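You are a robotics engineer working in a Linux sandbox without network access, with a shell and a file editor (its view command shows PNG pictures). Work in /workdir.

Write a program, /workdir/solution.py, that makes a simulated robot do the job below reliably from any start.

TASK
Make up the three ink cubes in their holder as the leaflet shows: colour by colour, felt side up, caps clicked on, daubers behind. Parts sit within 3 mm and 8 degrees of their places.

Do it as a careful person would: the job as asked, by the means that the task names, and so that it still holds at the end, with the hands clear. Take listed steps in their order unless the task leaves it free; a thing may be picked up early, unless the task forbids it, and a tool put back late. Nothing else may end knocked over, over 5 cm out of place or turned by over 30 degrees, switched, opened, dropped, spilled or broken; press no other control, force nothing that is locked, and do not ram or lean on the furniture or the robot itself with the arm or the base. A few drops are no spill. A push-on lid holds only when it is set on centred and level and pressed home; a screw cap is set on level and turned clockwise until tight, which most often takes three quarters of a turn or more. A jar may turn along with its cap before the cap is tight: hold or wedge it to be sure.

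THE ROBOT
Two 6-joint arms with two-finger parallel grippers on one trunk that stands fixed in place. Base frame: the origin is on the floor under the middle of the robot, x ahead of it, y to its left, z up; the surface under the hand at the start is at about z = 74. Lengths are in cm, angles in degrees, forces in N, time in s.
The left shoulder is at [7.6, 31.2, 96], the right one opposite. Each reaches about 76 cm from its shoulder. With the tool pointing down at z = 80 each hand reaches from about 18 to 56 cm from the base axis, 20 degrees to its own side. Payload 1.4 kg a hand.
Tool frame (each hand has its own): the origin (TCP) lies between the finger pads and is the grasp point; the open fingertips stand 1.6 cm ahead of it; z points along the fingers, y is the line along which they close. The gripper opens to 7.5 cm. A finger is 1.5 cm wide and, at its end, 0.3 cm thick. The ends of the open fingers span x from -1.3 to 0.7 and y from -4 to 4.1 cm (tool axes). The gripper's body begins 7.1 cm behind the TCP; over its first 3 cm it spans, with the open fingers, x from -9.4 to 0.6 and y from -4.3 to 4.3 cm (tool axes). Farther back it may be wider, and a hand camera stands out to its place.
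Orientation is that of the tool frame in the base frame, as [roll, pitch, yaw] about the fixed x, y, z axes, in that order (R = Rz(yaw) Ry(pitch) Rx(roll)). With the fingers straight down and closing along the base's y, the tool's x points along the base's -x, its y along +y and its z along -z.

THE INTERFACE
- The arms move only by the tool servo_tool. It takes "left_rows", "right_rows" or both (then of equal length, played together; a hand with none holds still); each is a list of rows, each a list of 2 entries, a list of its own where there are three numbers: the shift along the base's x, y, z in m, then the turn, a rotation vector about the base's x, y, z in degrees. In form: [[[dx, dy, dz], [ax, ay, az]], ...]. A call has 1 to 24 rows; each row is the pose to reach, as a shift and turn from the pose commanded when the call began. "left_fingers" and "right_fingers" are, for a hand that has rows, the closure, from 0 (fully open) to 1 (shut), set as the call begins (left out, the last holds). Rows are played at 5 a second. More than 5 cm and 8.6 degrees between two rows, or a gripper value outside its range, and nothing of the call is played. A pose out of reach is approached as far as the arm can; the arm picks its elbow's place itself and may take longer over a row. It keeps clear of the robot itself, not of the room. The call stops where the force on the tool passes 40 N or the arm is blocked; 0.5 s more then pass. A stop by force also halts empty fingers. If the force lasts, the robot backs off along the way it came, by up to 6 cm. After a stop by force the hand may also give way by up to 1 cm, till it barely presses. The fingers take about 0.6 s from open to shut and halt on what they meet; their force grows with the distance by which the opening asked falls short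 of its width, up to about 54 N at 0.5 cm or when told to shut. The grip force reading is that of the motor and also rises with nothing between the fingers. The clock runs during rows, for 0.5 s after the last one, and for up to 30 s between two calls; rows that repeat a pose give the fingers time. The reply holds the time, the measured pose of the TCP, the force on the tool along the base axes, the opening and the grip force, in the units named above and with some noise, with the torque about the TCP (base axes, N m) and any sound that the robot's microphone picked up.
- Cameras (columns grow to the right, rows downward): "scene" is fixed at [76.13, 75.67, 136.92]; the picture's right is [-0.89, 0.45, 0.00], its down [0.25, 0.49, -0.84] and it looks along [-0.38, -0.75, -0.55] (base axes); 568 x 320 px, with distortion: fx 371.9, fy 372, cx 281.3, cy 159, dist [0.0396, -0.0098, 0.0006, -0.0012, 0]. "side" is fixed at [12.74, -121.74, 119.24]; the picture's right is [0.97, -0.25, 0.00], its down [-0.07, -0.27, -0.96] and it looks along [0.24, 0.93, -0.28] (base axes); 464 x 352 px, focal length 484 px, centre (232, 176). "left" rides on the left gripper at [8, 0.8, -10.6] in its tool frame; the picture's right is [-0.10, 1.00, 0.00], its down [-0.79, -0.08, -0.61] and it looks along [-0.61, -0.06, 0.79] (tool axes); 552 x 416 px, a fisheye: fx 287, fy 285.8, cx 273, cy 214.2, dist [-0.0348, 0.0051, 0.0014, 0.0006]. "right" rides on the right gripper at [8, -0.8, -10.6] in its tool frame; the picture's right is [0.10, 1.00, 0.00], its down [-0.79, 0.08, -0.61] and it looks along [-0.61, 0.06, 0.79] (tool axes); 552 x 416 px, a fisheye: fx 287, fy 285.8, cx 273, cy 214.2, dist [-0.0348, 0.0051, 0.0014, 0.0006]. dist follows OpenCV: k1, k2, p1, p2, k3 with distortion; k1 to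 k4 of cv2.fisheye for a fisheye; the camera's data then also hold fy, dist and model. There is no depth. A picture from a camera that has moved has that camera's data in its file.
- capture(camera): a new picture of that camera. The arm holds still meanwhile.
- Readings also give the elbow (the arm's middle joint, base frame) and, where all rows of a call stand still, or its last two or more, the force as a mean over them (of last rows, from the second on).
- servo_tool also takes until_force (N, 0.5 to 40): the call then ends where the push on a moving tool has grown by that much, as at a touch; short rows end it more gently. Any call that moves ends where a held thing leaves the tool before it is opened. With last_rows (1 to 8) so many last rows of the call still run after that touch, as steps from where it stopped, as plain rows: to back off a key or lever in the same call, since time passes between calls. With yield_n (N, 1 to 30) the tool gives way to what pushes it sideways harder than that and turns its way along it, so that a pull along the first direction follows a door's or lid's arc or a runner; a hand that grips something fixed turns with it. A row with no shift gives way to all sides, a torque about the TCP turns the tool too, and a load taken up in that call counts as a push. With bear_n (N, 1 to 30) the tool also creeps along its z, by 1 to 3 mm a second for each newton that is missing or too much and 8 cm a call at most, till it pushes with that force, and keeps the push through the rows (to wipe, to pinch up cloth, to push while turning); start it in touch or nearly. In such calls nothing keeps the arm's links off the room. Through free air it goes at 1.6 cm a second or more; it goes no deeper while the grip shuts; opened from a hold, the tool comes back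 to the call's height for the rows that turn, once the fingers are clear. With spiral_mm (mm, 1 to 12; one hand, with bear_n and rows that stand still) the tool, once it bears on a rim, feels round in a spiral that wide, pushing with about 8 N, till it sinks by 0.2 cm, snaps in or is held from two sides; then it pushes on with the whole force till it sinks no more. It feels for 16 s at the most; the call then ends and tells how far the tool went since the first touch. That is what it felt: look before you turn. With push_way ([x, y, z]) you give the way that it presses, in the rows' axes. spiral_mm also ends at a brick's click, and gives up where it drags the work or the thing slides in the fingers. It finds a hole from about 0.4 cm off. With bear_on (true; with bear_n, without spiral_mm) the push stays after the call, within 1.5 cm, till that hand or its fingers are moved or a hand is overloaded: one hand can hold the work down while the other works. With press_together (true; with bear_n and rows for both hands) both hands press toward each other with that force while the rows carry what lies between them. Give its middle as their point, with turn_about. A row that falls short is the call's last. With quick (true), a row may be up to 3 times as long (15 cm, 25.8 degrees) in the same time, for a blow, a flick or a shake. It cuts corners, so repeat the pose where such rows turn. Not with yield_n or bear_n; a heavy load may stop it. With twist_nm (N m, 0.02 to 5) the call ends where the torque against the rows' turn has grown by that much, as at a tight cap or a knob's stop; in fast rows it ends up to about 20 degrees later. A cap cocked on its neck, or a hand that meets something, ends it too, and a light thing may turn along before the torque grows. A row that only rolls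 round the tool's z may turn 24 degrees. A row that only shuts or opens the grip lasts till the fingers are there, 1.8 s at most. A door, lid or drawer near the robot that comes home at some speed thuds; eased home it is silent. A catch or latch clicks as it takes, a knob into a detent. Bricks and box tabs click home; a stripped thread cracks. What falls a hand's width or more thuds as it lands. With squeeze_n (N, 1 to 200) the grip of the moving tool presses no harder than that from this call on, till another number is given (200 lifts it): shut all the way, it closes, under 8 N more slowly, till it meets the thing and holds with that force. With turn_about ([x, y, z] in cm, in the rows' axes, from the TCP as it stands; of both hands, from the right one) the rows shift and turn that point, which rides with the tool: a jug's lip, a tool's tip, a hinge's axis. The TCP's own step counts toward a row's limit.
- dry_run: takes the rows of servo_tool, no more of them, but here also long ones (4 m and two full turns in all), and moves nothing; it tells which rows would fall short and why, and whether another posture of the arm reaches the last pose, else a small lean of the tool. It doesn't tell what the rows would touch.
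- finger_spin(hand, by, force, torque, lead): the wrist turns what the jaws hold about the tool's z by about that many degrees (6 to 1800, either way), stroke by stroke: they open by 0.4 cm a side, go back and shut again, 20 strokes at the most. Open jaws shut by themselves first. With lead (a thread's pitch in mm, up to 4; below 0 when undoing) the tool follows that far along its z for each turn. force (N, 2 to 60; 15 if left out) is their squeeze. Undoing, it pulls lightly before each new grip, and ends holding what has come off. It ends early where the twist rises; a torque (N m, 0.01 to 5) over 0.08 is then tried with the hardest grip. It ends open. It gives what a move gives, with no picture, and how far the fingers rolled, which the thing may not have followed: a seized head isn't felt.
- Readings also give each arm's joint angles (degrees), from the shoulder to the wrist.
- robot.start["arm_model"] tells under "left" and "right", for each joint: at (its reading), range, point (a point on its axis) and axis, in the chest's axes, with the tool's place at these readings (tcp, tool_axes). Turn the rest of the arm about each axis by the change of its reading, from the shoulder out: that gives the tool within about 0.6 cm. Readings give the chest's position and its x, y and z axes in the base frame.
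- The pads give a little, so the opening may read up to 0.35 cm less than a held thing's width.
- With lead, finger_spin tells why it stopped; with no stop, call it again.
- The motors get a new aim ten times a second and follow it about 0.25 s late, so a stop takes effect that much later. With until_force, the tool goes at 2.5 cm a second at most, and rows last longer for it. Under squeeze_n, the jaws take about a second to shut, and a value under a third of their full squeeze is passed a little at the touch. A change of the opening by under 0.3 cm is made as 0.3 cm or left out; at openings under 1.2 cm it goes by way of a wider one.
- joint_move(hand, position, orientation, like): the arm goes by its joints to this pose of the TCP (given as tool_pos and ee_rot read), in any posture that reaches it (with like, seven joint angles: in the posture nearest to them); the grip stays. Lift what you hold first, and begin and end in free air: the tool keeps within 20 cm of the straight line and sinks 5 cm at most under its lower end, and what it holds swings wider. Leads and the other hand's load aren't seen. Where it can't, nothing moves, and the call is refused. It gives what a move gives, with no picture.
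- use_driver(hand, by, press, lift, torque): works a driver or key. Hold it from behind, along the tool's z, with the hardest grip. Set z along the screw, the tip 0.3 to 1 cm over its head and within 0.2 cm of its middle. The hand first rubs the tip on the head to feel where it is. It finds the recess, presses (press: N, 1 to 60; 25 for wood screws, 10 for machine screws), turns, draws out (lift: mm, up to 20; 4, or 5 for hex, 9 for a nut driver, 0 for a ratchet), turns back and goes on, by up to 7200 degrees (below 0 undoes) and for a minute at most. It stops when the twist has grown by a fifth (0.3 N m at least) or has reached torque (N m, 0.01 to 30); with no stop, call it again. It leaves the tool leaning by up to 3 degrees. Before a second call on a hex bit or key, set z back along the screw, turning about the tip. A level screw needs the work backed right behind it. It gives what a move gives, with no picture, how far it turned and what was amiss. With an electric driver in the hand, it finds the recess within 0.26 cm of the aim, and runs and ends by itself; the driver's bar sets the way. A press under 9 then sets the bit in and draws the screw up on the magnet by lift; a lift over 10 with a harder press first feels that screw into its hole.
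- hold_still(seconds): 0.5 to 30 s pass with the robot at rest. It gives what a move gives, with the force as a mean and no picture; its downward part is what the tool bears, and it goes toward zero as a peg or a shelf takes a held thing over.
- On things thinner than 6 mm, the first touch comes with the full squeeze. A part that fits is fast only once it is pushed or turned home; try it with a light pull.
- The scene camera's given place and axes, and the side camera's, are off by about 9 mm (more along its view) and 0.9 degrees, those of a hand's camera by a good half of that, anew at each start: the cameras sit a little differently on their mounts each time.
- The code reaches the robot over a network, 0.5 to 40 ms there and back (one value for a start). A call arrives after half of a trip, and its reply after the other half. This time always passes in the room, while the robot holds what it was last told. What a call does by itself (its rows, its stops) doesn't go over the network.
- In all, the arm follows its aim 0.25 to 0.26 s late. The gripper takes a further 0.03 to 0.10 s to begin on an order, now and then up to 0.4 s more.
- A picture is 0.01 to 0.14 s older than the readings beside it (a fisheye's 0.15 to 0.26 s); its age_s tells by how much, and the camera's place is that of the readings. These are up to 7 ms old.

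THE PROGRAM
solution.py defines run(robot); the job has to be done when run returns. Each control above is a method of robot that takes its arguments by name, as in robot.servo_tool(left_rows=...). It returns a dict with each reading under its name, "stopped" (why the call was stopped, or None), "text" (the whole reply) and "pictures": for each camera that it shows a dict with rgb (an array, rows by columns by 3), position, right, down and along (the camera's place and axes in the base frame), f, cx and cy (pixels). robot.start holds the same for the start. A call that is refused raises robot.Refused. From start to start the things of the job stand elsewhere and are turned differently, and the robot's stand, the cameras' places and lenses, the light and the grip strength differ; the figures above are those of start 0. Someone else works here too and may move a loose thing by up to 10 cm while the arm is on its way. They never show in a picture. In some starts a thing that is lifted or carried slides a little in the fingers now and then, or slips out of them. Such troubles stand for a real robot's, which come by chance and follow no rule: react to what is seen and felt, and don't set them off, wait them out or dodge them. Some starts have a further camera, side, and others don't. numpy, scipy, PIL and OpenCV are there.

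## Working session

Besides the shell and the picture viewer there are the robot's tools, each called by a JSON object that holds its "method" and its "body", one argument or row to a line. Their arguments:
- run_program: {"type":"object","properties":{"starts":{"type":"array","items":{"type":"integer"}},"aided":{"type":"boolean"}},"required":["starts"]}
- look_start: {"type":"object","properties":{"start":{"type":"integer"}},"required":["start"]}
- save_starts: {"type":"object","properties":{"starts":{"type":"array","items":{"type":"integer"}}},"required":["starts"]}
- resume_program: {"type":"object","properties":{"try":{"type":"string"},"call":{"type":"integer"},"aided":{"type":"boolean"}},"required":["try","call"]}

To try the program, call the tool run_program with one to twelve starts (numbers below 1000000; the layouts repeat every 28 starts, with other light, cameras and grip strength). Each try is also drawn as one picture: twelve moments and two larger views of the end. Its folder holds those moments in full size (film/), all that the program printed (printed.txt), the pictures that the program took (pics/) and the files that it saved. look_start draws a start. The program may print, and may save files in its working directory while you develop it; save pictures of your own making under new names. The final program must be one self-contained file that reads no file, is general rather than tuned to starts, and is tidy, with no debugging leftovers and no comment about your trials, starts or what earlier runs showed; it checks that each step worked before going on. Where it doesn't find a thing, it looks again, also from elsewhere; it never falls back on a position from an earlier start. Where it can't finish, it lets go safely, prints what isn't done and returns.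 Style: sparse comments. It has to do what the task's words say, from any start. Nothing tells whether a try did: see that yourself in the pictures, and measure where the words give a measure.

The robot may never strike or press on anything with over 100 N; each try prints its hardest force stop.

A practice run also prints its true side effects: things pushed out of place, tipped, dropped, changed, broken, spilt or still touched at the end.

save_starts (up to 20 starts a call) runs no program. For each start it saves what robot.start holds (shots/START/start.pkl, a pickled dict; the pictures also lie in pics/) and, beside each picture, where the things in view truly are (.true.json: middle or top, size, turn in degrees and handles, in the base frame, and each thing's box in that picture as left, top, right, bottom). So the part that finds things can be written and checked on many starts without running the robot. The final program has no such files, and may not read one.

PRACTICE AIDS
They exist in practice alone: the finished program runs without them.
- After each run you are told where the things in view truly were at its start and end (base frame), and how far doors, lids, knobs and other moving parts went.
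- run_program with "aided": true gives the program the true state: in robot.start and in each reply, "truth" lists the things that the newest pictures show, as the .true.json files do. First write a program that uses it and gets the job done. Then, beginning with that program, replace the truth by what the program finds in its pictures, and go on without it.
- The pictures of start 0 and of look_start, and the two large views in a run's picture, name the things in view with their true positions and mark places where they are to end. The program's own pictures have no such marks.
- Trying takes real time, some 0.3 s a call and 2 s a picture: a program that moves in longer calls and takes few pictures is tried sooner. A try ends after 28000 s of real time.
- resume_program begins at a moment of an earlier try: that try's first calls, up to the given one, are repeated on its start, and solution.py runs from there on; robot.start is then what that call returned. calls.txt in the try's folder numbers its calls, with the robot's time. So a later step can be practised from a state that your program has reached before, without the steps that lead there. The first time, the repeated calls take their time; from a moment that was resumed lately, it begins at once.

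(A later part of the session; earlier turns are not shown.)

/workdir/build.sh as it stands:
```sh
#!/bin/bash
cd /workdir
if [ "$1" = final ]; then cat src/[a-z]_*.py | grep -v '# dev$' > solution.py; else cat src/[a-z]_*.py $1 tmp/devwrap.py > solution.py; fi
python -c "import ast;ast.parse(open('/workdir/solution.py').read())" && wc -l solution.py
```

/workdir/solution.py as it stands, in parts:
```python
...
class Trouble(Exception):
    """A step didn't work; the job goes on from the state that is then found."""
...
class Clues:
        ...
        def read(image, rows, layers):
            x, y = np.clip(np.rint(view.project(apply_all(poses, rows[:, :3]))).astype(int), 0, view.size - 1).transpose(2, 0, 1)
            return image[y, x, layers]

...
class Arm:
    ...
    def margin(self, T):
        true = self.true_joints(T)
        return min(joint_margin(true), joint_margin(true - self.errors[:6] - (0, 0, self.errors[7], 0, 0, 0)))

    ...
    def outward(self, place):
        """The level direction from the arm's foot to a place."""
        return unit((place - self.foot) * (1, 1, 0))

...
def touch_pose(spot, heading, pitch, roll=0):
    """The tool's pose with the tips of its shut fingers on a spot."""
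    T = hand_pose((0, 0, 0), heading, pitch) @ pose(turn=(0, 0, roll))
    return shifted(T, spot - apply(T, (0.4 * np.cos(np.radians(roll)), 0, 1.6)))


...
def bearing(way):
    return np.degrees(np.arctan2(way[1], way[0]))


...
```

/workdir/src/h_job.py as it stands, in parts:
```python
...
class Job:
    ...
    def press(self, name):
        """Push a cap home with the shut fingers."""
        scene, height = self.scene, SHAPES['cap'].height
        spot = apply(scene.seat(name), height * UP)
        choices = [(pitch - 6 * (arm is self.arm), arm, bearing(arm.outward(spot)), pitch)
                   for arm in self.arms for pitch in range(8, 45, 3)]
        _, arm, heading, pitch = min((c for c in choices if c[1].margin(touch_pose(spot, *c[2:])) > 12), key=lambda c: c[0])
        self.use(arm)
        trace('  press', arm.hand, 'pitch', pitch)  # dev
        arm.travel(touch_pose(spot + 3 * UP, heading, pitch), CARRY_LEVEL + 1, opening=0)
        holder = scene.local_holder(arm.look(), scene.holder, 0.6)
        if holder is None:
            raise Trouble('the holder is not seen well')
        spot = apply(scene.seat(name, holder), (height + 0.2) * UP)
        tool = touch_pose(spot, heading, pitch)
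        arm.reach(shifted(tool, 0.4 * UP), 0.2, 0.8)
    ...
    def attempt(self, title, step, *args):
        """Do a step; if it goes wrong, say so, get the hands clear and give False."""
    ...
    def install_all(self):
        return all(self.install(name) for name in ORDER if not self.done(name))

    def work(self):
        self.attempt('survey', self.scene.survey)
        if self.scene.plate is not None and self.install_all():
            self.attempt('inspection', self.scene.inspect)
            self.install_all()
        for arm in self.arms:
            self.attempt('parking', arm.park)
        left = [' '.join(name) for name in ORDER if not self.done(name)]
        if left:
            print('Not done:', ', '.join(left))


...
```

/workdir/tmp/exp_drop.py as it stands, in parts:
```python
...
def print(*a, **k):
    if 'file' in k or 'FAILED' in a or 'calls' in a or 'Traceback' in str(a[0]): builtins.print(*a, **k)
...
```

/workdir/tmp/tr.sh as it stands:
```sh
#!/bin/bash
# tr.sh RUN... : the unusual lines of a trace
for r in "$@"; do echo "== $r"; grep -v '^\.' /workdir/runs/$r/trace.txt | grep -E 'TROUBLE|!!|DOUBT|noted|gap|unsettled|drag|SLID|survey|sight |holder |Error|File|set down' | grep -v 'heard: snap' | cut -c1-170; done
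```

{"method": "run_program", "body": {
  "starts": [50,51,52,53,54,55,56,57,58]
}}

```text
start 50: the program ran to its end; ended at 951 s after 519 calls; force stops 0; side effects: none; picture: runs/034_start50/film.png
truly, at the start (base frame, cm): orange cube base middle [47.3, -40.9, 75.0], turned -155.0 degrees; orange felt insert middle [53.6, -32.3, 74.7], turned 40.0 degrees; orange ink dauber middle [44.0, 13.6, 76.4], turned -180.0 degrees; purple cube base middle [62.2, -1.8, 75.0], turned -24.0 degrees; purple felt insert middle [59.9, 5.4, 74.7], turned -45.0 degrees; purple ink dauber middle [47.5, -32.7, 76.4], turned -123.0 degrees; teal cube base middle [27.8, -1.7, 75.0], turned -122.0 degrees; teal felt insert middle [29.4, -8.4, 74.7], turned -36.0 degrees; teal ink dauber middle [54.9, -23.0, 76.4], turned -70.0 degrees; orange cube cap middle [49.6, 17.1, 74.8], turned -125.0 degrees; purple cube cap middle [42.7, -27.0, 74.8], turned -104.0 degrees; teal cube cap middle [60.3, 13.1, 74.8], turned -153.0 degrees
truly, at the end (base frame, cm): orange cube base middle [46.8, 2.5, 76.3], turned -90.0 degrees; orange felt insert middle [46.8, 2.5, 77.4], turned 0.0 degrees; orange ink dauber middle [52.6, 2.5, 77.7], turned -166.0 degrees; purple cube base middle [46.8, -5.0, 76.3], turned -90.0 degrees; purple felt insert middle [46.8, -5.0, 77.4], turned 0.0 degrees; purple ink dauber middle [52.6, -5.0, 77.7], turned -108.0 degrees; teal cube base middle [46.8, -12.5, 76.3], turned 180.0 degrees; teal felt insert middle [46.8, -12.5, 77.4], turned -90.0 degrees; teal ink dauber middle [52.6, -12.5, 77.7], turned -84.0 degrees; orange cube cap middle [46.8, 2.5, 77.7], turned -90.0 degrees; purple cube cap middle [46.8, -5.0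, 77.7], turned -90.0 degrees; teal cube cap middle [46.8, -12.5, 77.7], turned 0.0 degrees
orange base: stopped in row 5 (right hand): the held thing left the tool; the commanded pose is now the measured one
calls 520 pics 125 cpu 40

start 51: the program ran to its end; ended at 1065 s after 574 calls; force stops 0; side effects: none; picture: runs/034_start51/film.png
truly, at the start (base frame, cm): orange cube base middle [60.1, -8.8, 75.0], turned -8.0 degrees; orange felt insert middle [38.7, -14.9, 74.7], turned 73.0 degrees; orange ink dauber middle [39.5, 18.0, 76.4], turned -95.0 degrees; purple cube base middle [60.5, 12.0, 75.0], turned -158.0 degrees; purple felt insert middle [39.9, 5.3, 74.7], turned 74.0 degrees; purple ink dauber middle [41.2, -29.3, 76.4], turned 47.0 degrees; teal cube base middle [38.9, -3.8, 75.0], turned 178.0 degrees; teal felt insert middle [56.9, -23.1, 74.7], turned -145.0 degrees; teal ink dauber middle [51.1, -22.6, 76.4], turned -82.0 degrees; orange cube cap middle [50.9, 12.3, 74.8], turned -126.0 degrees; purple cube cap middle [42.7, -21.9, 74.8], turned -58.0 degrees; teal cube cap middle [50.0, 21.1, 74.8], turned -100.0 degrees
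truly, at the end (base frame, cm): orange cube base middle [46.8, 2.5, 76.3], turned 0.0 degrees; orange felt insert middle [46.9, 2.5, 77.4], turned -90.0 degrees; orange ink dauber middle [52.6, 2.5, 77.7], turned -95.0 degrees; purple cube base middle [46.8, -5.0, 76.3], turned 180.0 degrees; purple felt insert middle [46.8, -5.0, 77.4], turned 90.0 degrees; purple ink dauber middle [52.5, -5.1, 77.7], turned 47.0 degrees; teal cube base middle [46.8, -12.5, 76.3], turned 180.0 degrees; teal felt insert middle [46.8, -12.5, 77.4], turned 180.0 degrees; teal ink dauber middle [52.6, -12.6, 77.7], turned -99.0 degrees; orange cube cap middle [46.8, 2.5, 77.7], turned -90.0 degrees; purple cube cap middle [46.8, -5.0, 77.7], turned -90.0 degrees; teal cube cap middle [46.8, -12.5, 77.7], turned 180.0 degrees
orange felt: stopped in row 5 (right hand): the held thing left the tool; the commanded pose is now the measured one
calls 575 pics 135 cpu 53

start 52: the program ran to its end; ended at 914 s after 497 calls; force stops 0; side effects: none; picture: runs/034_start52/film.png
truly, at the start (base frame, cm): orange cube base middle [25.3, -12.6, 75.0], turned -16.0 degrees; orange felt insert middle [54.0, -31.1, 74.7], turned -154.0 degrees; orange ink dauber middle [53.1, 30.1, 76.4], turned 9.0 degrees; purple cube base middle [62.5, 9.2, 75.0], turned -83.0 degrees; purple felt insert middle [60.4, -4.3, 74.7], turned 56.0 degrees; purple ink dauber middle [37.0, -20.9, 76.4], turned 125.0 degrees; teal cube base middle [35.9, -9.3, 75.0], turned 125.0 degrees; teal felt insert middle [35.7, 10.0, 74.7], turned 96.0 degrees; teal ink dauber middle [52.0, -11.2, 76.4], turned -69.0 degrees; orange cube cap middle [39.5, 23.7, 74.8], turned -55.0 degrees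; purple cube cap middle [52.5, -19.6, 74.8], turned 24.0 degrees; teal cube cap middle [64.0, 25.8, 74.8], turned -150.0 degrees
truly, at the end (base frame, cm): orange cube base middle [46.8, 12.5, 76.3], turned 90.0 degrees; orange felt insert middle [46.8, 12.5, 77.4], turned -90.0 degrees; orange ink dauber middle [52.6, 12.5, 77.7], turned 9.0 degrees; purple cube base middle [46.8, 5.0, 76.3], turned -90.0 degrees; purple felt insert middle [46.8, 5.1, 77.4], turned 0.0 degrees; purple ink dauber middle [52.6, 5.0, 77.7], turned 140.0 degrees; teal cube base middle [46.8, -2.6, 76.3], turned 90.0 degrees; teal felt insert middle [46.8, -2.6, 77.4], turned 0.0 degrees; teal ink dauber middle [52.6, -2.5, 77.7], turned -99.0 degrees; orange cube cap middle [46.8, 12.5, 77.7], turned 0.0 degrees; purple cube cap middle [46.8, 5.0, 77.7], turned 0.0 degrees; teal cube cap middle [46.8, -2.6, 77.7], turned 90.0 degrees
orange base: the grip has to be planned anew
teal cap: it is held too low
calls 498 pics 119 cpu 36

start 53: the program ran to its end; ended at 907 s after 497 calls; force stops 0; side effects: none; picture: runs/034_start53/film.png
truly, at the start (base frame, cm): orange cube base middle [29.4, 4.4, 75.0], turned -152.0 degrees; orange felt insert middle [59.1, -9.0, 74.7], turned -77.0 degrees; orange ink dauber middle [46.1, 15.7, 76.4], turned -124.0 degrees; purple cube base middle [47.9, 34.9, 75.0], turned 161.0 degrees; purple felt insert middle [60.7, 0.7, 74.7], turned -168.0 degrees; purple ink dauber middle [31.4, -20.3, 76.4], turned -69.0 degrees; teal cube base middle [36.4, -4.7, 75.0], turned 177.0 degrees; teal felt insert middle [66.9, -15.9, 74.7], turned 170.0 degrees; teal ink dauber middle [49.4, -23.2, 76.4], turned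 -64.0 degrees; orange cube cap middle [52.3, 22.7, 74.8], turned -76.0 degrees; purple cube cap middle [39.1, -16.6, 74.8], turned 70.0 degrees; teal cube cap middle [61.8, 18.5, 74.8], turned 97.0 degrees
truly, at the end (base frame, cm): orange cube base middle [46.8, 7.5, 76.3], turned -90.0 degrees; orange felt insert middle [46.8, 7.5, 77.4], turned -90.0 degrees; orange ink dauber middle [52.6, 7.5, 77.7], turned -110.0 degrees; purple cube base middle [46.8, 0.0, 76.3], turned 180.0 degrees; purple felt insert middle [46.9, 0.0, 77.4], turned -90.0 degrees; purple ink dauber middle [52.6, -0.1, 77.7], turned -9.0 degrees; teal cube base middle [46.8, -7.6, 76.3], turned -180.0 degrees; teal felt insert middle [46.8, -7.6, 77.4], turned -180.0 degrees; teal ink dauber middle [52.6, -7.5, 77.7], turned -80.0 degrees; orange cube cap middle [46.8, 7.5, 77.7], turned -90.0 degrees; purple cube cap middle [46.8, 0.0, 77.7], turned 0.0 degrees; teal cube cap middle [46.8, -7.6, 77.7], turned 90.0 degrees
calls 498 pics 111 cpu 27

start 54: the program ran to its end; ended at 909 s after 510 calls; force stops 0; side effects: none; picture: runs/034_start54/film.png
truly, at the start (base frame, cm): orange cube base middle [64.0, -39.8, 75.0], turned 62.0 degrees; orange felt insert middle [42.4, -30.3, 74.7], turned 170.0 degrees; orange ink dauber middle [56.8, 16.2, 76.4], turned -90.0 degrees; purple cube base middle [60.3, -18.8, 75.0], turned 14.0 degrees; purple felt insert middle [42.1, 12.0, 74.7], turned -166.0 degrees; purple ink dauber middle [51.9, -35.7, 76.4], turned -119.0 degrees; teal cube base middle [59.5, -3.4, 75.0], turned -167.0 degrees; teal felt insert middle [62.7, -32.5, 74.7], turned 172.0 degrees; teal ink dauber middle [54.9, -23.9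, 76.4], turned -75.0 degrees; orange cube cap middle [47.1, 26.6, 74.8], turned -4.0 degrees; purple cube cap middle [33.0, -22.4, 74.8], turned -79.0 degrees; teal cube cap middle [53.9, 22.5, 74.8], turned -99.0 degrees
truly, at the end (base frame, cm): orange cube base middle [46.8, 2.4, 76.3], turned 90.0 degrees; orange felt insert middle [46.9, 2.4, 77.4], turned 180.0 degrees; orange ink dauber middle [52.6, 2.5, 77.7], turned -91.0 degrees; purple cube base middle [46.8, -5.0, 76.3], turned 0.0 degrees; purple felt insert middle [46.8, -5.0, 77.4], turned -180.0 degrees; purple ink dauber middle [52.6, -5.0, 77.7], turned -119.0 degrees; teal cube base middle [46.8, -12.5, 76.3], turned 180.0 degrees; teal felt insert middle [46.9, -12.5, 77.4], turned 180.0 degrees; teal ink dauber middle [52.6, -12.5, 77.7], turned -76.0 degrees; orange cube cap middle [46.8, 2.4, 77.7], turned 0.0 degrees; purple cube cap middle [46.8, -5.0, 77.7], turned -90.0 degrees; teal cube cap middle [46.8, -12.5, 77.7], turned 90.0 degrees
calls 511 pics 124 cpu 35

start 55: the program ran to its end; ended at 999 s after 567 calls; force stops 0; side effects: none; picture: runs/034_start55/film.png
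truly, at the start (base frame, cm): orange cube base middle [74.4, -37.1, 75.0], turned 43.0 degrees; orange felt insert middle [36.0, -35.2, 74.7], turned -89.0 degrees; orange ink dauber middle [55.5, 12.4, 76.4], turned 32.0 degrees; purple cube base middle [57.5, -10.0, 75.0], turned 2.0 degrees; purple felt insert middle [56.2, 29.3, 74.7], turned 121.0 degrees; purple ink dauber middle [52.2, -35.3, 76.4], turned -80.0 degrees; teal cube base middle [30.9, 12.7, 75.0], turned -48.0 degrees; teal felt insert middle [37.8, -43.5, 74.7], turned -80.0 degrees; teal ink dauber middle [63.8, -18.7, 76.4], turned -5.0 degrees; orange cube cap middle [51.3, 19.9, 74.8], turned -94.0 degrees; purple cube cap middle [51.1, -27.8, 74.8], turned 177.0 degrees; teal cube cap middle [62.2, 12.9, 74.8], turned 144.0 degrees
truly, at the end (base frame, cm): orange cube base middle [46.8, -2.5, 76.3], turned 0.0 degrees; orange felt insert middle [46.8, -2.6, 77.4], turned -90.0 degrees; orange ink dauber middle [52.6, -2.6, 77.7], turned 31.0 degrees; purple cube base middle [46.8, -10.0, 76.3], turned 0.0 degrees; purple felt insert middle [46.7, -10.0, 77.4], turned 90.0 degrees; purple ink dauber middle [52.6, -10.0, 77.7], turned -80.0 degrees; teal cube base middle [46.8, -17.5, 76.3], turned 180.0 degrees; teal felt insert middle [46.9, -17.5, 77.4], turned -90.0 degrees; teal ink dauber middle [52.6, -17.5, 77.7], turned -21.0 degrees; orange cube cap middle [46.8, -2.5, 77.7], turned -90.0 degrees; purple cube cap middle [46.8, -10.0, 77.7], turned -180.0 degrees; teal cube cap middle [46.8, -17.5, 77.7], turned 90.0 degrees
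teal base: the grip has to be planned anew
calls 568 pics 131 cpu 30

start 56: the program ran to its end; ended at 904 s after 497 calls; force stops 0; side effects: none; picture: runs/034_start56/film.png
truly, at the start (base frame, cm): orange cube base middle [42.3, -41.4, 75.0], turned 44.0 degrees; orange felt insert middle [57.5, -22.2, 74.7], turned 8.0 degrees; orange ink dauber middle [49.3, 17.0, 76.4], turned -2.0 degrees; purple cube base middle [35.8, 19.8, 75.0], turned -6.0 degrees; purple felt insert middle [45.5, 26.5, 74.7], turned 116.0 degrees; purple ink dauber middle [54.3, -27.3, 76.4], turned -81.0 degrees; teal cube base middle [53.1, 30.2, 75.0], turned 111.0 degrees; teal felt insert middle [39.7, 6.7, 74.7], turned -32.0 degrees; teal ink dauber middle [58.4, -9.1, 76.4], turned 4.0 degrees; orange cube cap middle [42.0, 14.6, 74.8], turned -79.0 degrees; purple cube cap middle [33.5, -18.5, 74.8], turned -119.0 degrees; teal cube cap middle [57.3, 17.1, 74.8], turned -111.0 degrees
truly, at the end (base frame, cm): orange cube base middle [46.8, 2.5, 76.3], turned 90.0 degrees; orange felt insert middle [46.8, 2.5, 77.4], turned 0.0 degrees; orange ink dauber middle [52.6, 2.5, 77.7], turned 13.0 degrees; purple cube base middle [46.8, -5.0, 76.3], turned 0.0 degrees; purple felt insert middle [46.8, -4.9, 77.4], turned 90.0 degrees; purple ink dauber middle [52.5, -5.1, 77.7], turned -82.0 degrees; teal cube base middle [46.8, -12.5, 76.3], turned 90.0 degrees; teal felt insert middle [46.8, -12.5, 77.4], turned -90.0 degrees; teal ink dauber middle [52.5, -12.5, 77.7], turned -11.0 degrees; orange cube cap middle [46.8, 2.5, 77.7], turned -90.0 degrees; purple cube cap middle [46.8, -5.0, 77.7], turned -180.0 degrees; teal cube cap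 middle [46.8, -12.5, 77.7], turned -179.0 degrees
teal felt: the grip has to be planned anew
calls 498 pics 116 cpu 29

start 57: the program ran to its end; ended at 1245 s after 669 calls; force stops 0; side effects: none; picture: runs/034_start57/film.png
truly, at the start (base frame, cm): orange cube base middle [41.8, -20.1, 75.0], turned -89.0 degrees; orange felt insert middle [35.5, -29.7, 74.7], turned -42.0 degrees; orange ink dauber middle [44.5, 11.5, 76.4], turned -102.0 degrees; purple cube base middle [41.1, -5.8, 75.0], turned -51.0 degrees; purple felt insert middle [77.8, 29.7, 74.7], turned 9.0 degrees; purple ink dauber middle [53.1, -32.8, 76.4], turned -166.0 degrees; teal cube base middle [41.3, 2.7, 75.0], turned -30.0 degrees; teal felt insert middle [61.9, -15.7, 74.7], turned -62.0 degrees; teal ink dauber middle [58.7, -26.6, 76.4], turned 17.0 degrees; orange cube cap middle [47.0, 24.3, 74.8], turned 18.0 degrees; purple cube cap middle [42.5, -13.1, 74.8], turned -101.0 degrees; teal cube cap middle [54.6, 24.7, 74.8], turned 88.0 degrees
truly, at the end (base frame, cm): orange cube base middle [51.9, 2.5, 76.3], turned -90.0 degrees; orange felt insert middle [51.8, 2.4, 77.4], turned 0.0 degrees; orange ink dauber middle [57.6, 2.5, 77.7], turned -87.0 degrees; purple cube base middle [51.8, -5.0, 76.3], turned -90.0 degrees; purple felt insert middle [51.8, -4.9, 77.4], turned 180.0 degrees; purple ink dauber middle [57.6, -5.0, 77.7], turned -152.0 degrees; teal cube base middle [51.8, -12.5, 76.3], turned -90.0 degrees; teal felt insert middle [51.8, -12.5, 77.4], turned -90.0 degrees; teal ink dauber middle [57.6, -12.5, 77.7], turned 17.0 degrees; orange cube cap middle [51.9, 2.5, 77.7], turned 0.0 degrees; purple cube cap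 middle [51.8, -5.0, 77.7], turned -90.0 degrees; teal cube cap middle [51.8, -12.5, 77.7], turned 90.0 degrees
teal felt: the grip has to be planned anew
calls 670 pics 150 cpu 52

start 58: the program ran to its end; ended at 892 s after 509 calls; force stops 0; side effects: none; picture: runs/034_start58/film.png
truly, at the start (base frame, cm): orange cube base middle [25.6, -12.3, 75.0], turned 101.0 degrees; orange felt insert middle [47.4, -43.8, 74.7], turned -120.0 degrees; orange ink dauber middle [60.6, 10.1, 76.4], turned -79.0 degrees; purple cube base middle [54.4, 11.9, 75.0], turned 31.0 degrees; purple felt insert middle [60.5, -1.7, 74.7], turned 106.0 degrees; purple ink dauber middle [58.5, -25.6, 76.4], turned 132.0 degrees; teal cube base middle [29.7, -0.6, 75.0], turned 53.0 degrees; teal felt insert middle [49.0, -25.2, 74.7], turned -71.0 degrees; teal ink dauber middle [57.2, -8.9, 76.4], turned 8.0 degrees; orange cube cap middle [37.2, 8.0, 74.8], turned 117.0 degrees; purple cube cap middle [36.3, -19.3, 74.8], turned 90.0 degrees; teal cube cap middle [58.9, 20.5, 74.8], turned -69.0 degrees
truly, at the end (base frame, cm): orange cube base middle [46.8, 2.5, 76.3], turned 180.0 degrees; orange felt insert middle [46.8, 2.5, 77.4], turned -90.0 degrees; orange ink dauber middle [52.6, 2.5, 77.7], turned -64.0 degrees; purple cube base middle [46.8, -5.0, 76.3], turned 90.0 degrees; purple felt insert middle [46.8, -4.9, 77.4], turned 90.0 degrees; purple ink dauber middle [52.5, -5.0, 77.7], turned 134.0 degrees; teal cube base middle [46.8, -12.5, 76.3], turned 0.0 degrees; teal felt insert middle [46.9, -12.5, 77.4], turned -90.0 degrees; teal ink dauber middle [52.6, -12.5, 77.7], turned -22.0 degrees; orange cube cap middle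 [46.8, 2.5, 77.7], turned 180.0 degrees; purple cube cap middle [46.8, -5.0, 77.7], turned 90.0 degrees; teal cube cap middle [46.8, -12.5, 77.7], turned -90.0 degrees
teal cap: the grip has to be planned anew
calls 510 pics 116 cpu 30
```

```bash
cd /workdir; tmp/tr.sh 034_start50 034_start51 034_start52 034_start53 034_start54 034_start55 034_start56 034_start57 034_start58
```

```text
== 034_start50
   61 survey [47.01 -5.09 76.00  0.00  0.00 -0.19] 12 sights 9 19 tips 2
  100   set down left [31.61  2.42 76.56] heading -47 pitch 39
  101       gap 0.76 0.73
  105    noted teal felt [29.92 -9.81 74.00] was [29.56 -8.22 74.00] 0.36
  154   !! stopped in row 5 (right hand): the held thing left the tool; the commanded pose is now the measured one []
  154   TROUBLE stopped in row 5 (right hand): the held thing left the tool; the commanded pose is now the measured one
  195    noted teal felt [29.54 -8.26 74.00] was [29.92 -9.81 74.00] 0.58
  205    held 27 34 [-0.00  0.00  0.01 -0.01 -0.04 -0.00] | slid 31 34 [-0.03 -0.00  0.06 -0.22 -0.37  0.03] SLID w 2.7
  230       gap 0.73 0.46
  242    DOUBT
  299    holder 15 16 [ 0.02  0.15 -0.21  0.07  0.06  0.01]
  301    holder 18 23 [-0.07  0.27 -0.09  0.04  0.12  0.02]
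  305   set down left [28.36  0.26 76.29] heading -144 pitch 30
  402    holder 79 96 [-0.13 -0.01 -0.15  0.06  0.47 -0.12]
== 034_start51
   60 survey [46.92 -5.16 76.00  0.00  0.00 -0.12] 12 sights 9 19 tips 2
   94    holder 13 15 [ 0.05  0.18 -0.12  0.03 -0.05  0.09]
   96    holder 18 24 [ 0.02  0.39 -0.01 -0.02  0.06  0.16]
  130       gap 0.72 0.96
  208   !! stopped in row 5 (right hand): the held thing left the tool; the commanded pose is now the measured one []
  208   TROUBLE stopped in row 5 (right hand): the held thing left the tool; the commanded pose is now the measured one
  240   set down right [ 37.73 -11.52  76.52] heading 119 pitch -38
  266   set down right [ 37.98 -11.96  76.57] heading 119 pitch -3
  295   set down left [51.93 36.55 76.52] heading 97 pitch -38
  311    holder 39 39 [-0.17  0.00 -0.37 -0.04  0.39 -0.37]
  357   set down left [32.00  0.01 76.25] heading -49 pitch 0
  448    holder 97 115 [-0.12 -0.02 -0.12  0.13  0.18 -0.14]
  450    holder 74 90 [-0.09  0.05 -0.11  0.11  0.54  0.06]
  498    held 23 48 [-0.02  0.03 -0.02  0.02 -0.02 -0.00] | slid 49 50 [ 0.05  0.05 -0.34  0.26  0.06  0.01] SLID w 2.13
== 034_start52
   62 survey [46.99  5.15 76.00  0.00  0.00 -0.02] 12 sights 10 19 tips 2
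   96    holder 12 21 [ 0.02  0.10  0.11 -0.17 -0.03  0.06]
   98    holder 7 7 [ 0.05  0.00  0.02 -0.02 -0.01  0.05]
  116    DOUBT
  133    noted orange base [24.38 -7.30 74.00] was [ 25.49 -12.53  74.00] 0.62
  133    sight 71 93 [ 4.78  2.37  0.26 -0.31  0.91  1.33] z 74.26
  133   TROUBLE the grip has to be planned anew
  242    DOUBT
  281   TROUBLE it is held too low
  282   set down left [29.72  0.35 76.28] heading -51 pitch 30
  376    holder 50 57 [-0.21  0.09  0.04 -0.19  0.21 -0.38]
  411    sight 43 53 [ 0.20 -0.12 -0.07  0.11  0.08 -0.54] z 73.93
== 034_start53
   58 survey [47.01 -0.01 76.00  0.00  0.00  0.07] 12 sights 9 18 tips 2
  152       gap 0.71 0.76
  153   set down right [29.65  1.54 76.50] heading 53 pitch 40
  205   set down left [29.67 -7.47 76.45] heading -58 pitch 44
  210    noted purple dauber [ 32.13 -22.23  74.00] was [ 31.62 -20.29  74.00] 0.29
  263       gap 0.74 0.69
  286    holder 36 44 [ 0.14 -0.02 -0.21 -0.08  0.04  0.10]
  288    holder 19 21 [-0.04  0.25  0.06 -0.13  0.05 -0.09]
  457    sight 40 50 [ 0.17  0.11 -0.05 -0.09  0.18 -0.04] z 73.95
== 034_start54
   61 survey [47.04 -5.03 76.00  0.00  0.00 -0.08] 12 sights 9 19 tips 2
   88    DOUBT
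  110       gap 0.79 1.09
  112       gap 0.73 0.75
  125    DOUBT
  147       gap 0.87 0.96
  149       gap 0.72 0.28
  170       gap 0.70 0.68
  172       gap 0.73 0.74
  185    DOUBT
  291   set down left [32.00 -2.00 76.25] heading -51 pitch -0
== 034_start55
   62 survey [ 46.95 -10.22  76.00   0.00   0.00  -0.32] 12 sights 8 18 tips 2
   69    noted teal base [25.58 14.17 74.00] was [31.21 12.64 74.00] 0.54
   69    sight 53 68 [-2.74  5.33 -0.95  0.21 -0.02  0.65] z 73.05
   69   TROUBLE the grip has to be planned anew
   92    DOUBT
  129    DOUBT
  143   drag right [ 74.69 -37.46  74.00]
  157       gap 0.77 0.60
  164       gap 0.79 0.62
  171       gap 0.77 0.60
  178       gap 0.72 0.60
  194   set down right [29.69  7.52 76.55] heading 58 pitch 40
  195       gap 0.73 0.59
  339   set down left [29.72  0.35 76.28] heading -51 pitch 30
  489       unsettled 0.14 0.16
  510       unsettled 0.11 0.15
== 034_start56
   61 survey [46.96 -5.24 76.00  0.00  0.00 -0.24] 12 sights 9 19 tips 2
   71   set down left [30.00  0.00 76.60] heading -51 pitch 0
  137    DOUBT
  188    noted teal felt [36.95 -1.86 74.00] was [39.97  6.41 74.00] 0.56
  188    holder 49 70 [-0.24  0.15  0.01  0.59 -0.18  0.09]
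  188   TROUBLE the grip has to be planned anew
  278   set down left [31.85 -1.82 76.32] heading -51 pitch 15
  334    holder 29 29 [ 0.02  0.09 -0.05 -0.11  0.20 -0.27]
  336    holder 0 5 [-0.00  0.00  0.00  0.00  0.00 -0.00]
== 034_start57
   67 survey [52.21 -5.28 76.00  0.00  0.00 -0.06] 12 sights 8 17 tips 2
  116    DOUBT
  136    holder 24 26 [-0.00 -0.27 -0.03 -0.18  0.21 -0.18]
  158   TROUBLE the grip has to be planned anew
  193   drag left [78.32 29.69 74.00]
  221       gap 0.71 0.76
  242       gap 0.71 0.80
  243   set down left [29.64  0.44 76.51] heading -51 pitch 39
  244       gap 0.73 0.50
  248    noted orange dauber [46.39 10.80 74.00] was [44.70 11.75 74.00] 0.23
  262    noted orange dauber [44.38 11.82 74.00] was [46.39 10.80 74.00] 0.30
  329       gap 0.72 0.74
  330    DOUBT
  338       gap 0.73 0.77
  339       gap 0.83 1.17
  367    holder 0 0 [-0.11  0.41 -0.41 -0.30 -0.26  0.21]
  411    holder 0 5 [-0.10  0.41 -0.81  0.68  0.43 -0.46]
  437   set down left [30.00  0.00 76.25] heading -51 pitch 0
  497    holder 59 60 [-0.04 -0.25  0.02  0.29  0.19 -0.33]
  529       gap 0.86 0.91
  614       gap 0.74 0.55
  632    holder 35 35 [ 0.09 -0.05  0.27 -0.16 -0.15  0.01]
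  634    holder 17 18 [ 0.08 -0.03  0.16  0.06  0.24  0.14]
  654       gap 0.71 0.50
== 034_start58
   62 survey [46.96 -5.19 76.00  0.00  0.00 -0.19] 12 sights 9 19 tips 2
  107    held 23 83 [-0.00 -0.01 -0.09  0.04 -0.02 -0.01] | slid 76 82 [ 0.04 -0.00 -0.25 -0.03 -0.93  0.27] SLID w 3.92
  183   set down right [ 45.48 -31.97  76.55] heading -3 pitch 35
  271    noted teal cap [56.53 15.96 74.00] was [59.12 20.71 74.00] 0.51
  271   TROUBLE the grip has to be planned anew
  275    holder 37 40 [-0.13  0.24 -0.08 -0.44  0.11  0.40]
  277    holder 24 26 [-0.26  0.30 -0.12 -0.27  0.36  0.16]
  286   set down left [29.85  0.19 76.33] heading -51 pitch 16
  344    holder 46 47 [-0.05 -0.23 -0.06 -0.14 -0.11 -0.17]
  382    holder 55 64 [-0.36 -0.06  0.18 -0.05 -0.58  0.08]
  446    holder 52 54 [ 0.10 -0.08 -0.08 -0.02  0.60 -0.02]
  448    holder 28 32 [ 0.13 -0.11 -0.11 -0.18  0.78  0.13]
```

View /workdir/runs/034_start57/film.png

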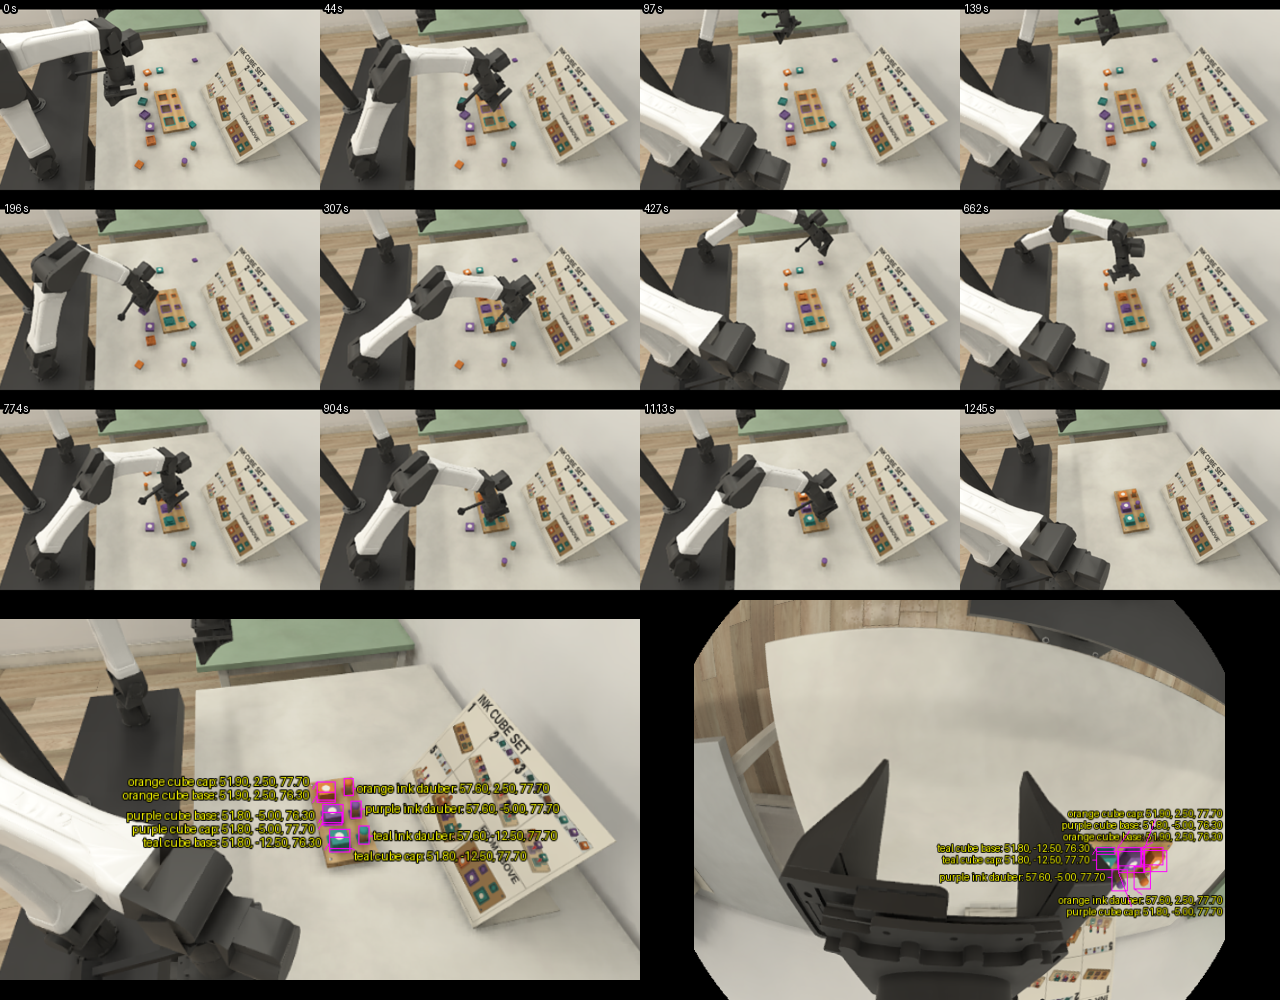

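```bash
cd /workdir; cp -r src tmp/src_v3; python - <<'EOF'
import re
p='src/h_job.py'; s=open(p).read()
old="""        choices = [(pitch - 6 * (arm is self.arm), arm, bearing(arm.outward(spot)), pitch)
                   for arm in self.arms for pitch in range(8, 45, 3)]
        _, arm, heading, pitch = min((c for c in choices if c[1].margin(touch_pose(spot, *c[2:])) > 12), key=lambda c: c[0])
"""
new="""        choices = [(arm, bearing(arm.outward(spot)), pitch) for arm in self.arms for pitch in range(8, 45, 3)]
        choices = [(arm, *turn) for arm, *turn in choices if arm.margin(touch_pose(spot, *turn)) > 12]
        if not choices:
            raise Trouble('it is out of reach')
        arm, heading, pitch = min(choices, key=lambda choice: choice[2] - 6 * (choice[0] is self.arm))
"""
assert old in s; s=s.replace(old,new)
old="""        self.attempt('survey', self.scene.survey)
        if self.scene.plate is not None and self.install_all():
"""
new="""        surveyed = any(self.attempt('survey', self.scene.survey) for _ in range(2))
        if surveyed and self.install_all():
"""
assert old in s; s=s.replace(old,new)
open(p,'w').write(s)
EOF
./build.sh final
grep -nE 'trace|_DUMP|_TRACE|_LOG|mark\b|\.index =|# dev|open\(|pickle|truth' solution.py
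echo ---; awk 'length>130{print FILENAME": "FNR": "length}' solution.py
python - <<'EOF'
import ast,collections,builtins
src=open('/workdir/solution.py').read(); t=ast.parse(src)
loads=collections.Counter()
for n in ast.walk(t):
    if isinstance(n,ast.Name) and isinstance(n.ctx,ast.Load): loads[n.id]+=1
    if isinstance(n,ast.Attribute) and isinstance(n.ctx,ast.Load): loads['.'+n.attr]+=1
top=set()
for n in t.body:
    if isinstance(n,(ast.FunctionDef,ast.ClassDef)):
        top.add(n.name)
        if not loads[n.name]: print('unused def',n.name)
        if isinstance(n,ast.ClassDef):
            for m in n.body:
                if isinstance(m,ast.FunctionDef) and not loads['.'+m.name] and m.name!='__init__': print('unused method',n.name,m.name)
    elif isinstance(n,ast.Assign):
        for x in ast.walk(n):
            if isinstance(x,ast.Name) and isinstance(x.ctx,ast.Store):
                top.add(x.id)
                if not loads[x.id]: print('unused const',x.id)
    elif isinstance(n,(ast.Import,ast.ImportFrom)):
        for a in n.names:
            nm=a.asname or a.name; top.add(nm)
            if not loads[nm]: print('unused import',nm)
for n in ast.walk(t):
    if isinstance(n,ast.Attribute) and isinstance(n.ctx,ast.Store) and not loads['.'+n.attr]: print('attr never read',n.attr,n.lineno)
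    if isinstance(n,ast.FunctionDef):
        st={x.id for x in ast.walk(n) if isinstance(x,ast.Name) and isinstance(x.ctx,ast.Store)}|{a.arg for x in ast.walk(n) if isinstance(x,ast.arguments) for a in x.args+x.kwonlyargs+[v for v in (x.vararg,x.kwarg) if v]}
        ld={x.id for x in ast.walk(n) if isinstance(x,ast.Name) and isinstance(x.ctx,ast.Load)}
        u=st-ld-{'_','self'}
        if u: print('unused local',n.name,u)
allst={x.id for x in ast.walk(t) if isinstance(x,ast.Name) and isinstance(x.ctx,ast.Store)}|{x.arg for x in ast.walk(t) if isinstance(x,ast.arg)}|{x.name for x in ast.walk(t) if isinstance(x,(ast.FunctionDef,ast.ExceptHandler))}
print('undefined',[k for k in loads if loads[k] and k[0]!='.' and k not in top|allst and not hasattr(builtins,k)])
EOF
echo; grep -nE '^\s*#|  # ' solution.py
```

```text
1777 solution.py
---
solution.py: 164: 134
solution.py: 171: 139
solution.py: 200: 133
solution.py: 598: 131
solution.py: 844: 132
solution.py: 1258: 135
solution.py: 1265: 163
solution.py: 1346: 134
solution.py: 1438: 134
solution.py: 1474: 131
unused def wrap
unused def run
unused local all_lines {'view', 'T'}
undefined []

27:# ---------------------------------------------------------------- poses
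89:# ---------------------------------------------------------------- shapes
221:# ---------------------------------------------------------------- pictures
450:# ---------------------------------------------------------------- finding things
452:# how many candidates go on, and how far they are shifted and turned at random
671:# ---------------------------------------------------------------- arms
680:# joint offsets, sag of three joints, shift and turn of the camera on its mount, shift of the arm's foot
963:    # whatever its turn, the TCP is known to lie near its reading
985:# ---------------------------------------------------------------- planning grips
1108:# ---------------------------------------------------------------- knowing where things are
1337:            # its edges are much like those of the empty base, but the hollow is gone and none of its white shows
1343:        # of a base, only the rim of its hollow stands out against the painted frame
1367:# ---------------------------------------------------------------- the job
1373:# half width, tilt about each axis, distance kept from the walls, and pull against them (N)
1399:    # ------------------------------------------------------------ planning
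1463:    # ------------------------------------------------------------ taking and setting down
1615:    # ------------------------------------------------------------ seating
1708:    # ------------------------------------------------------------ the whole
```

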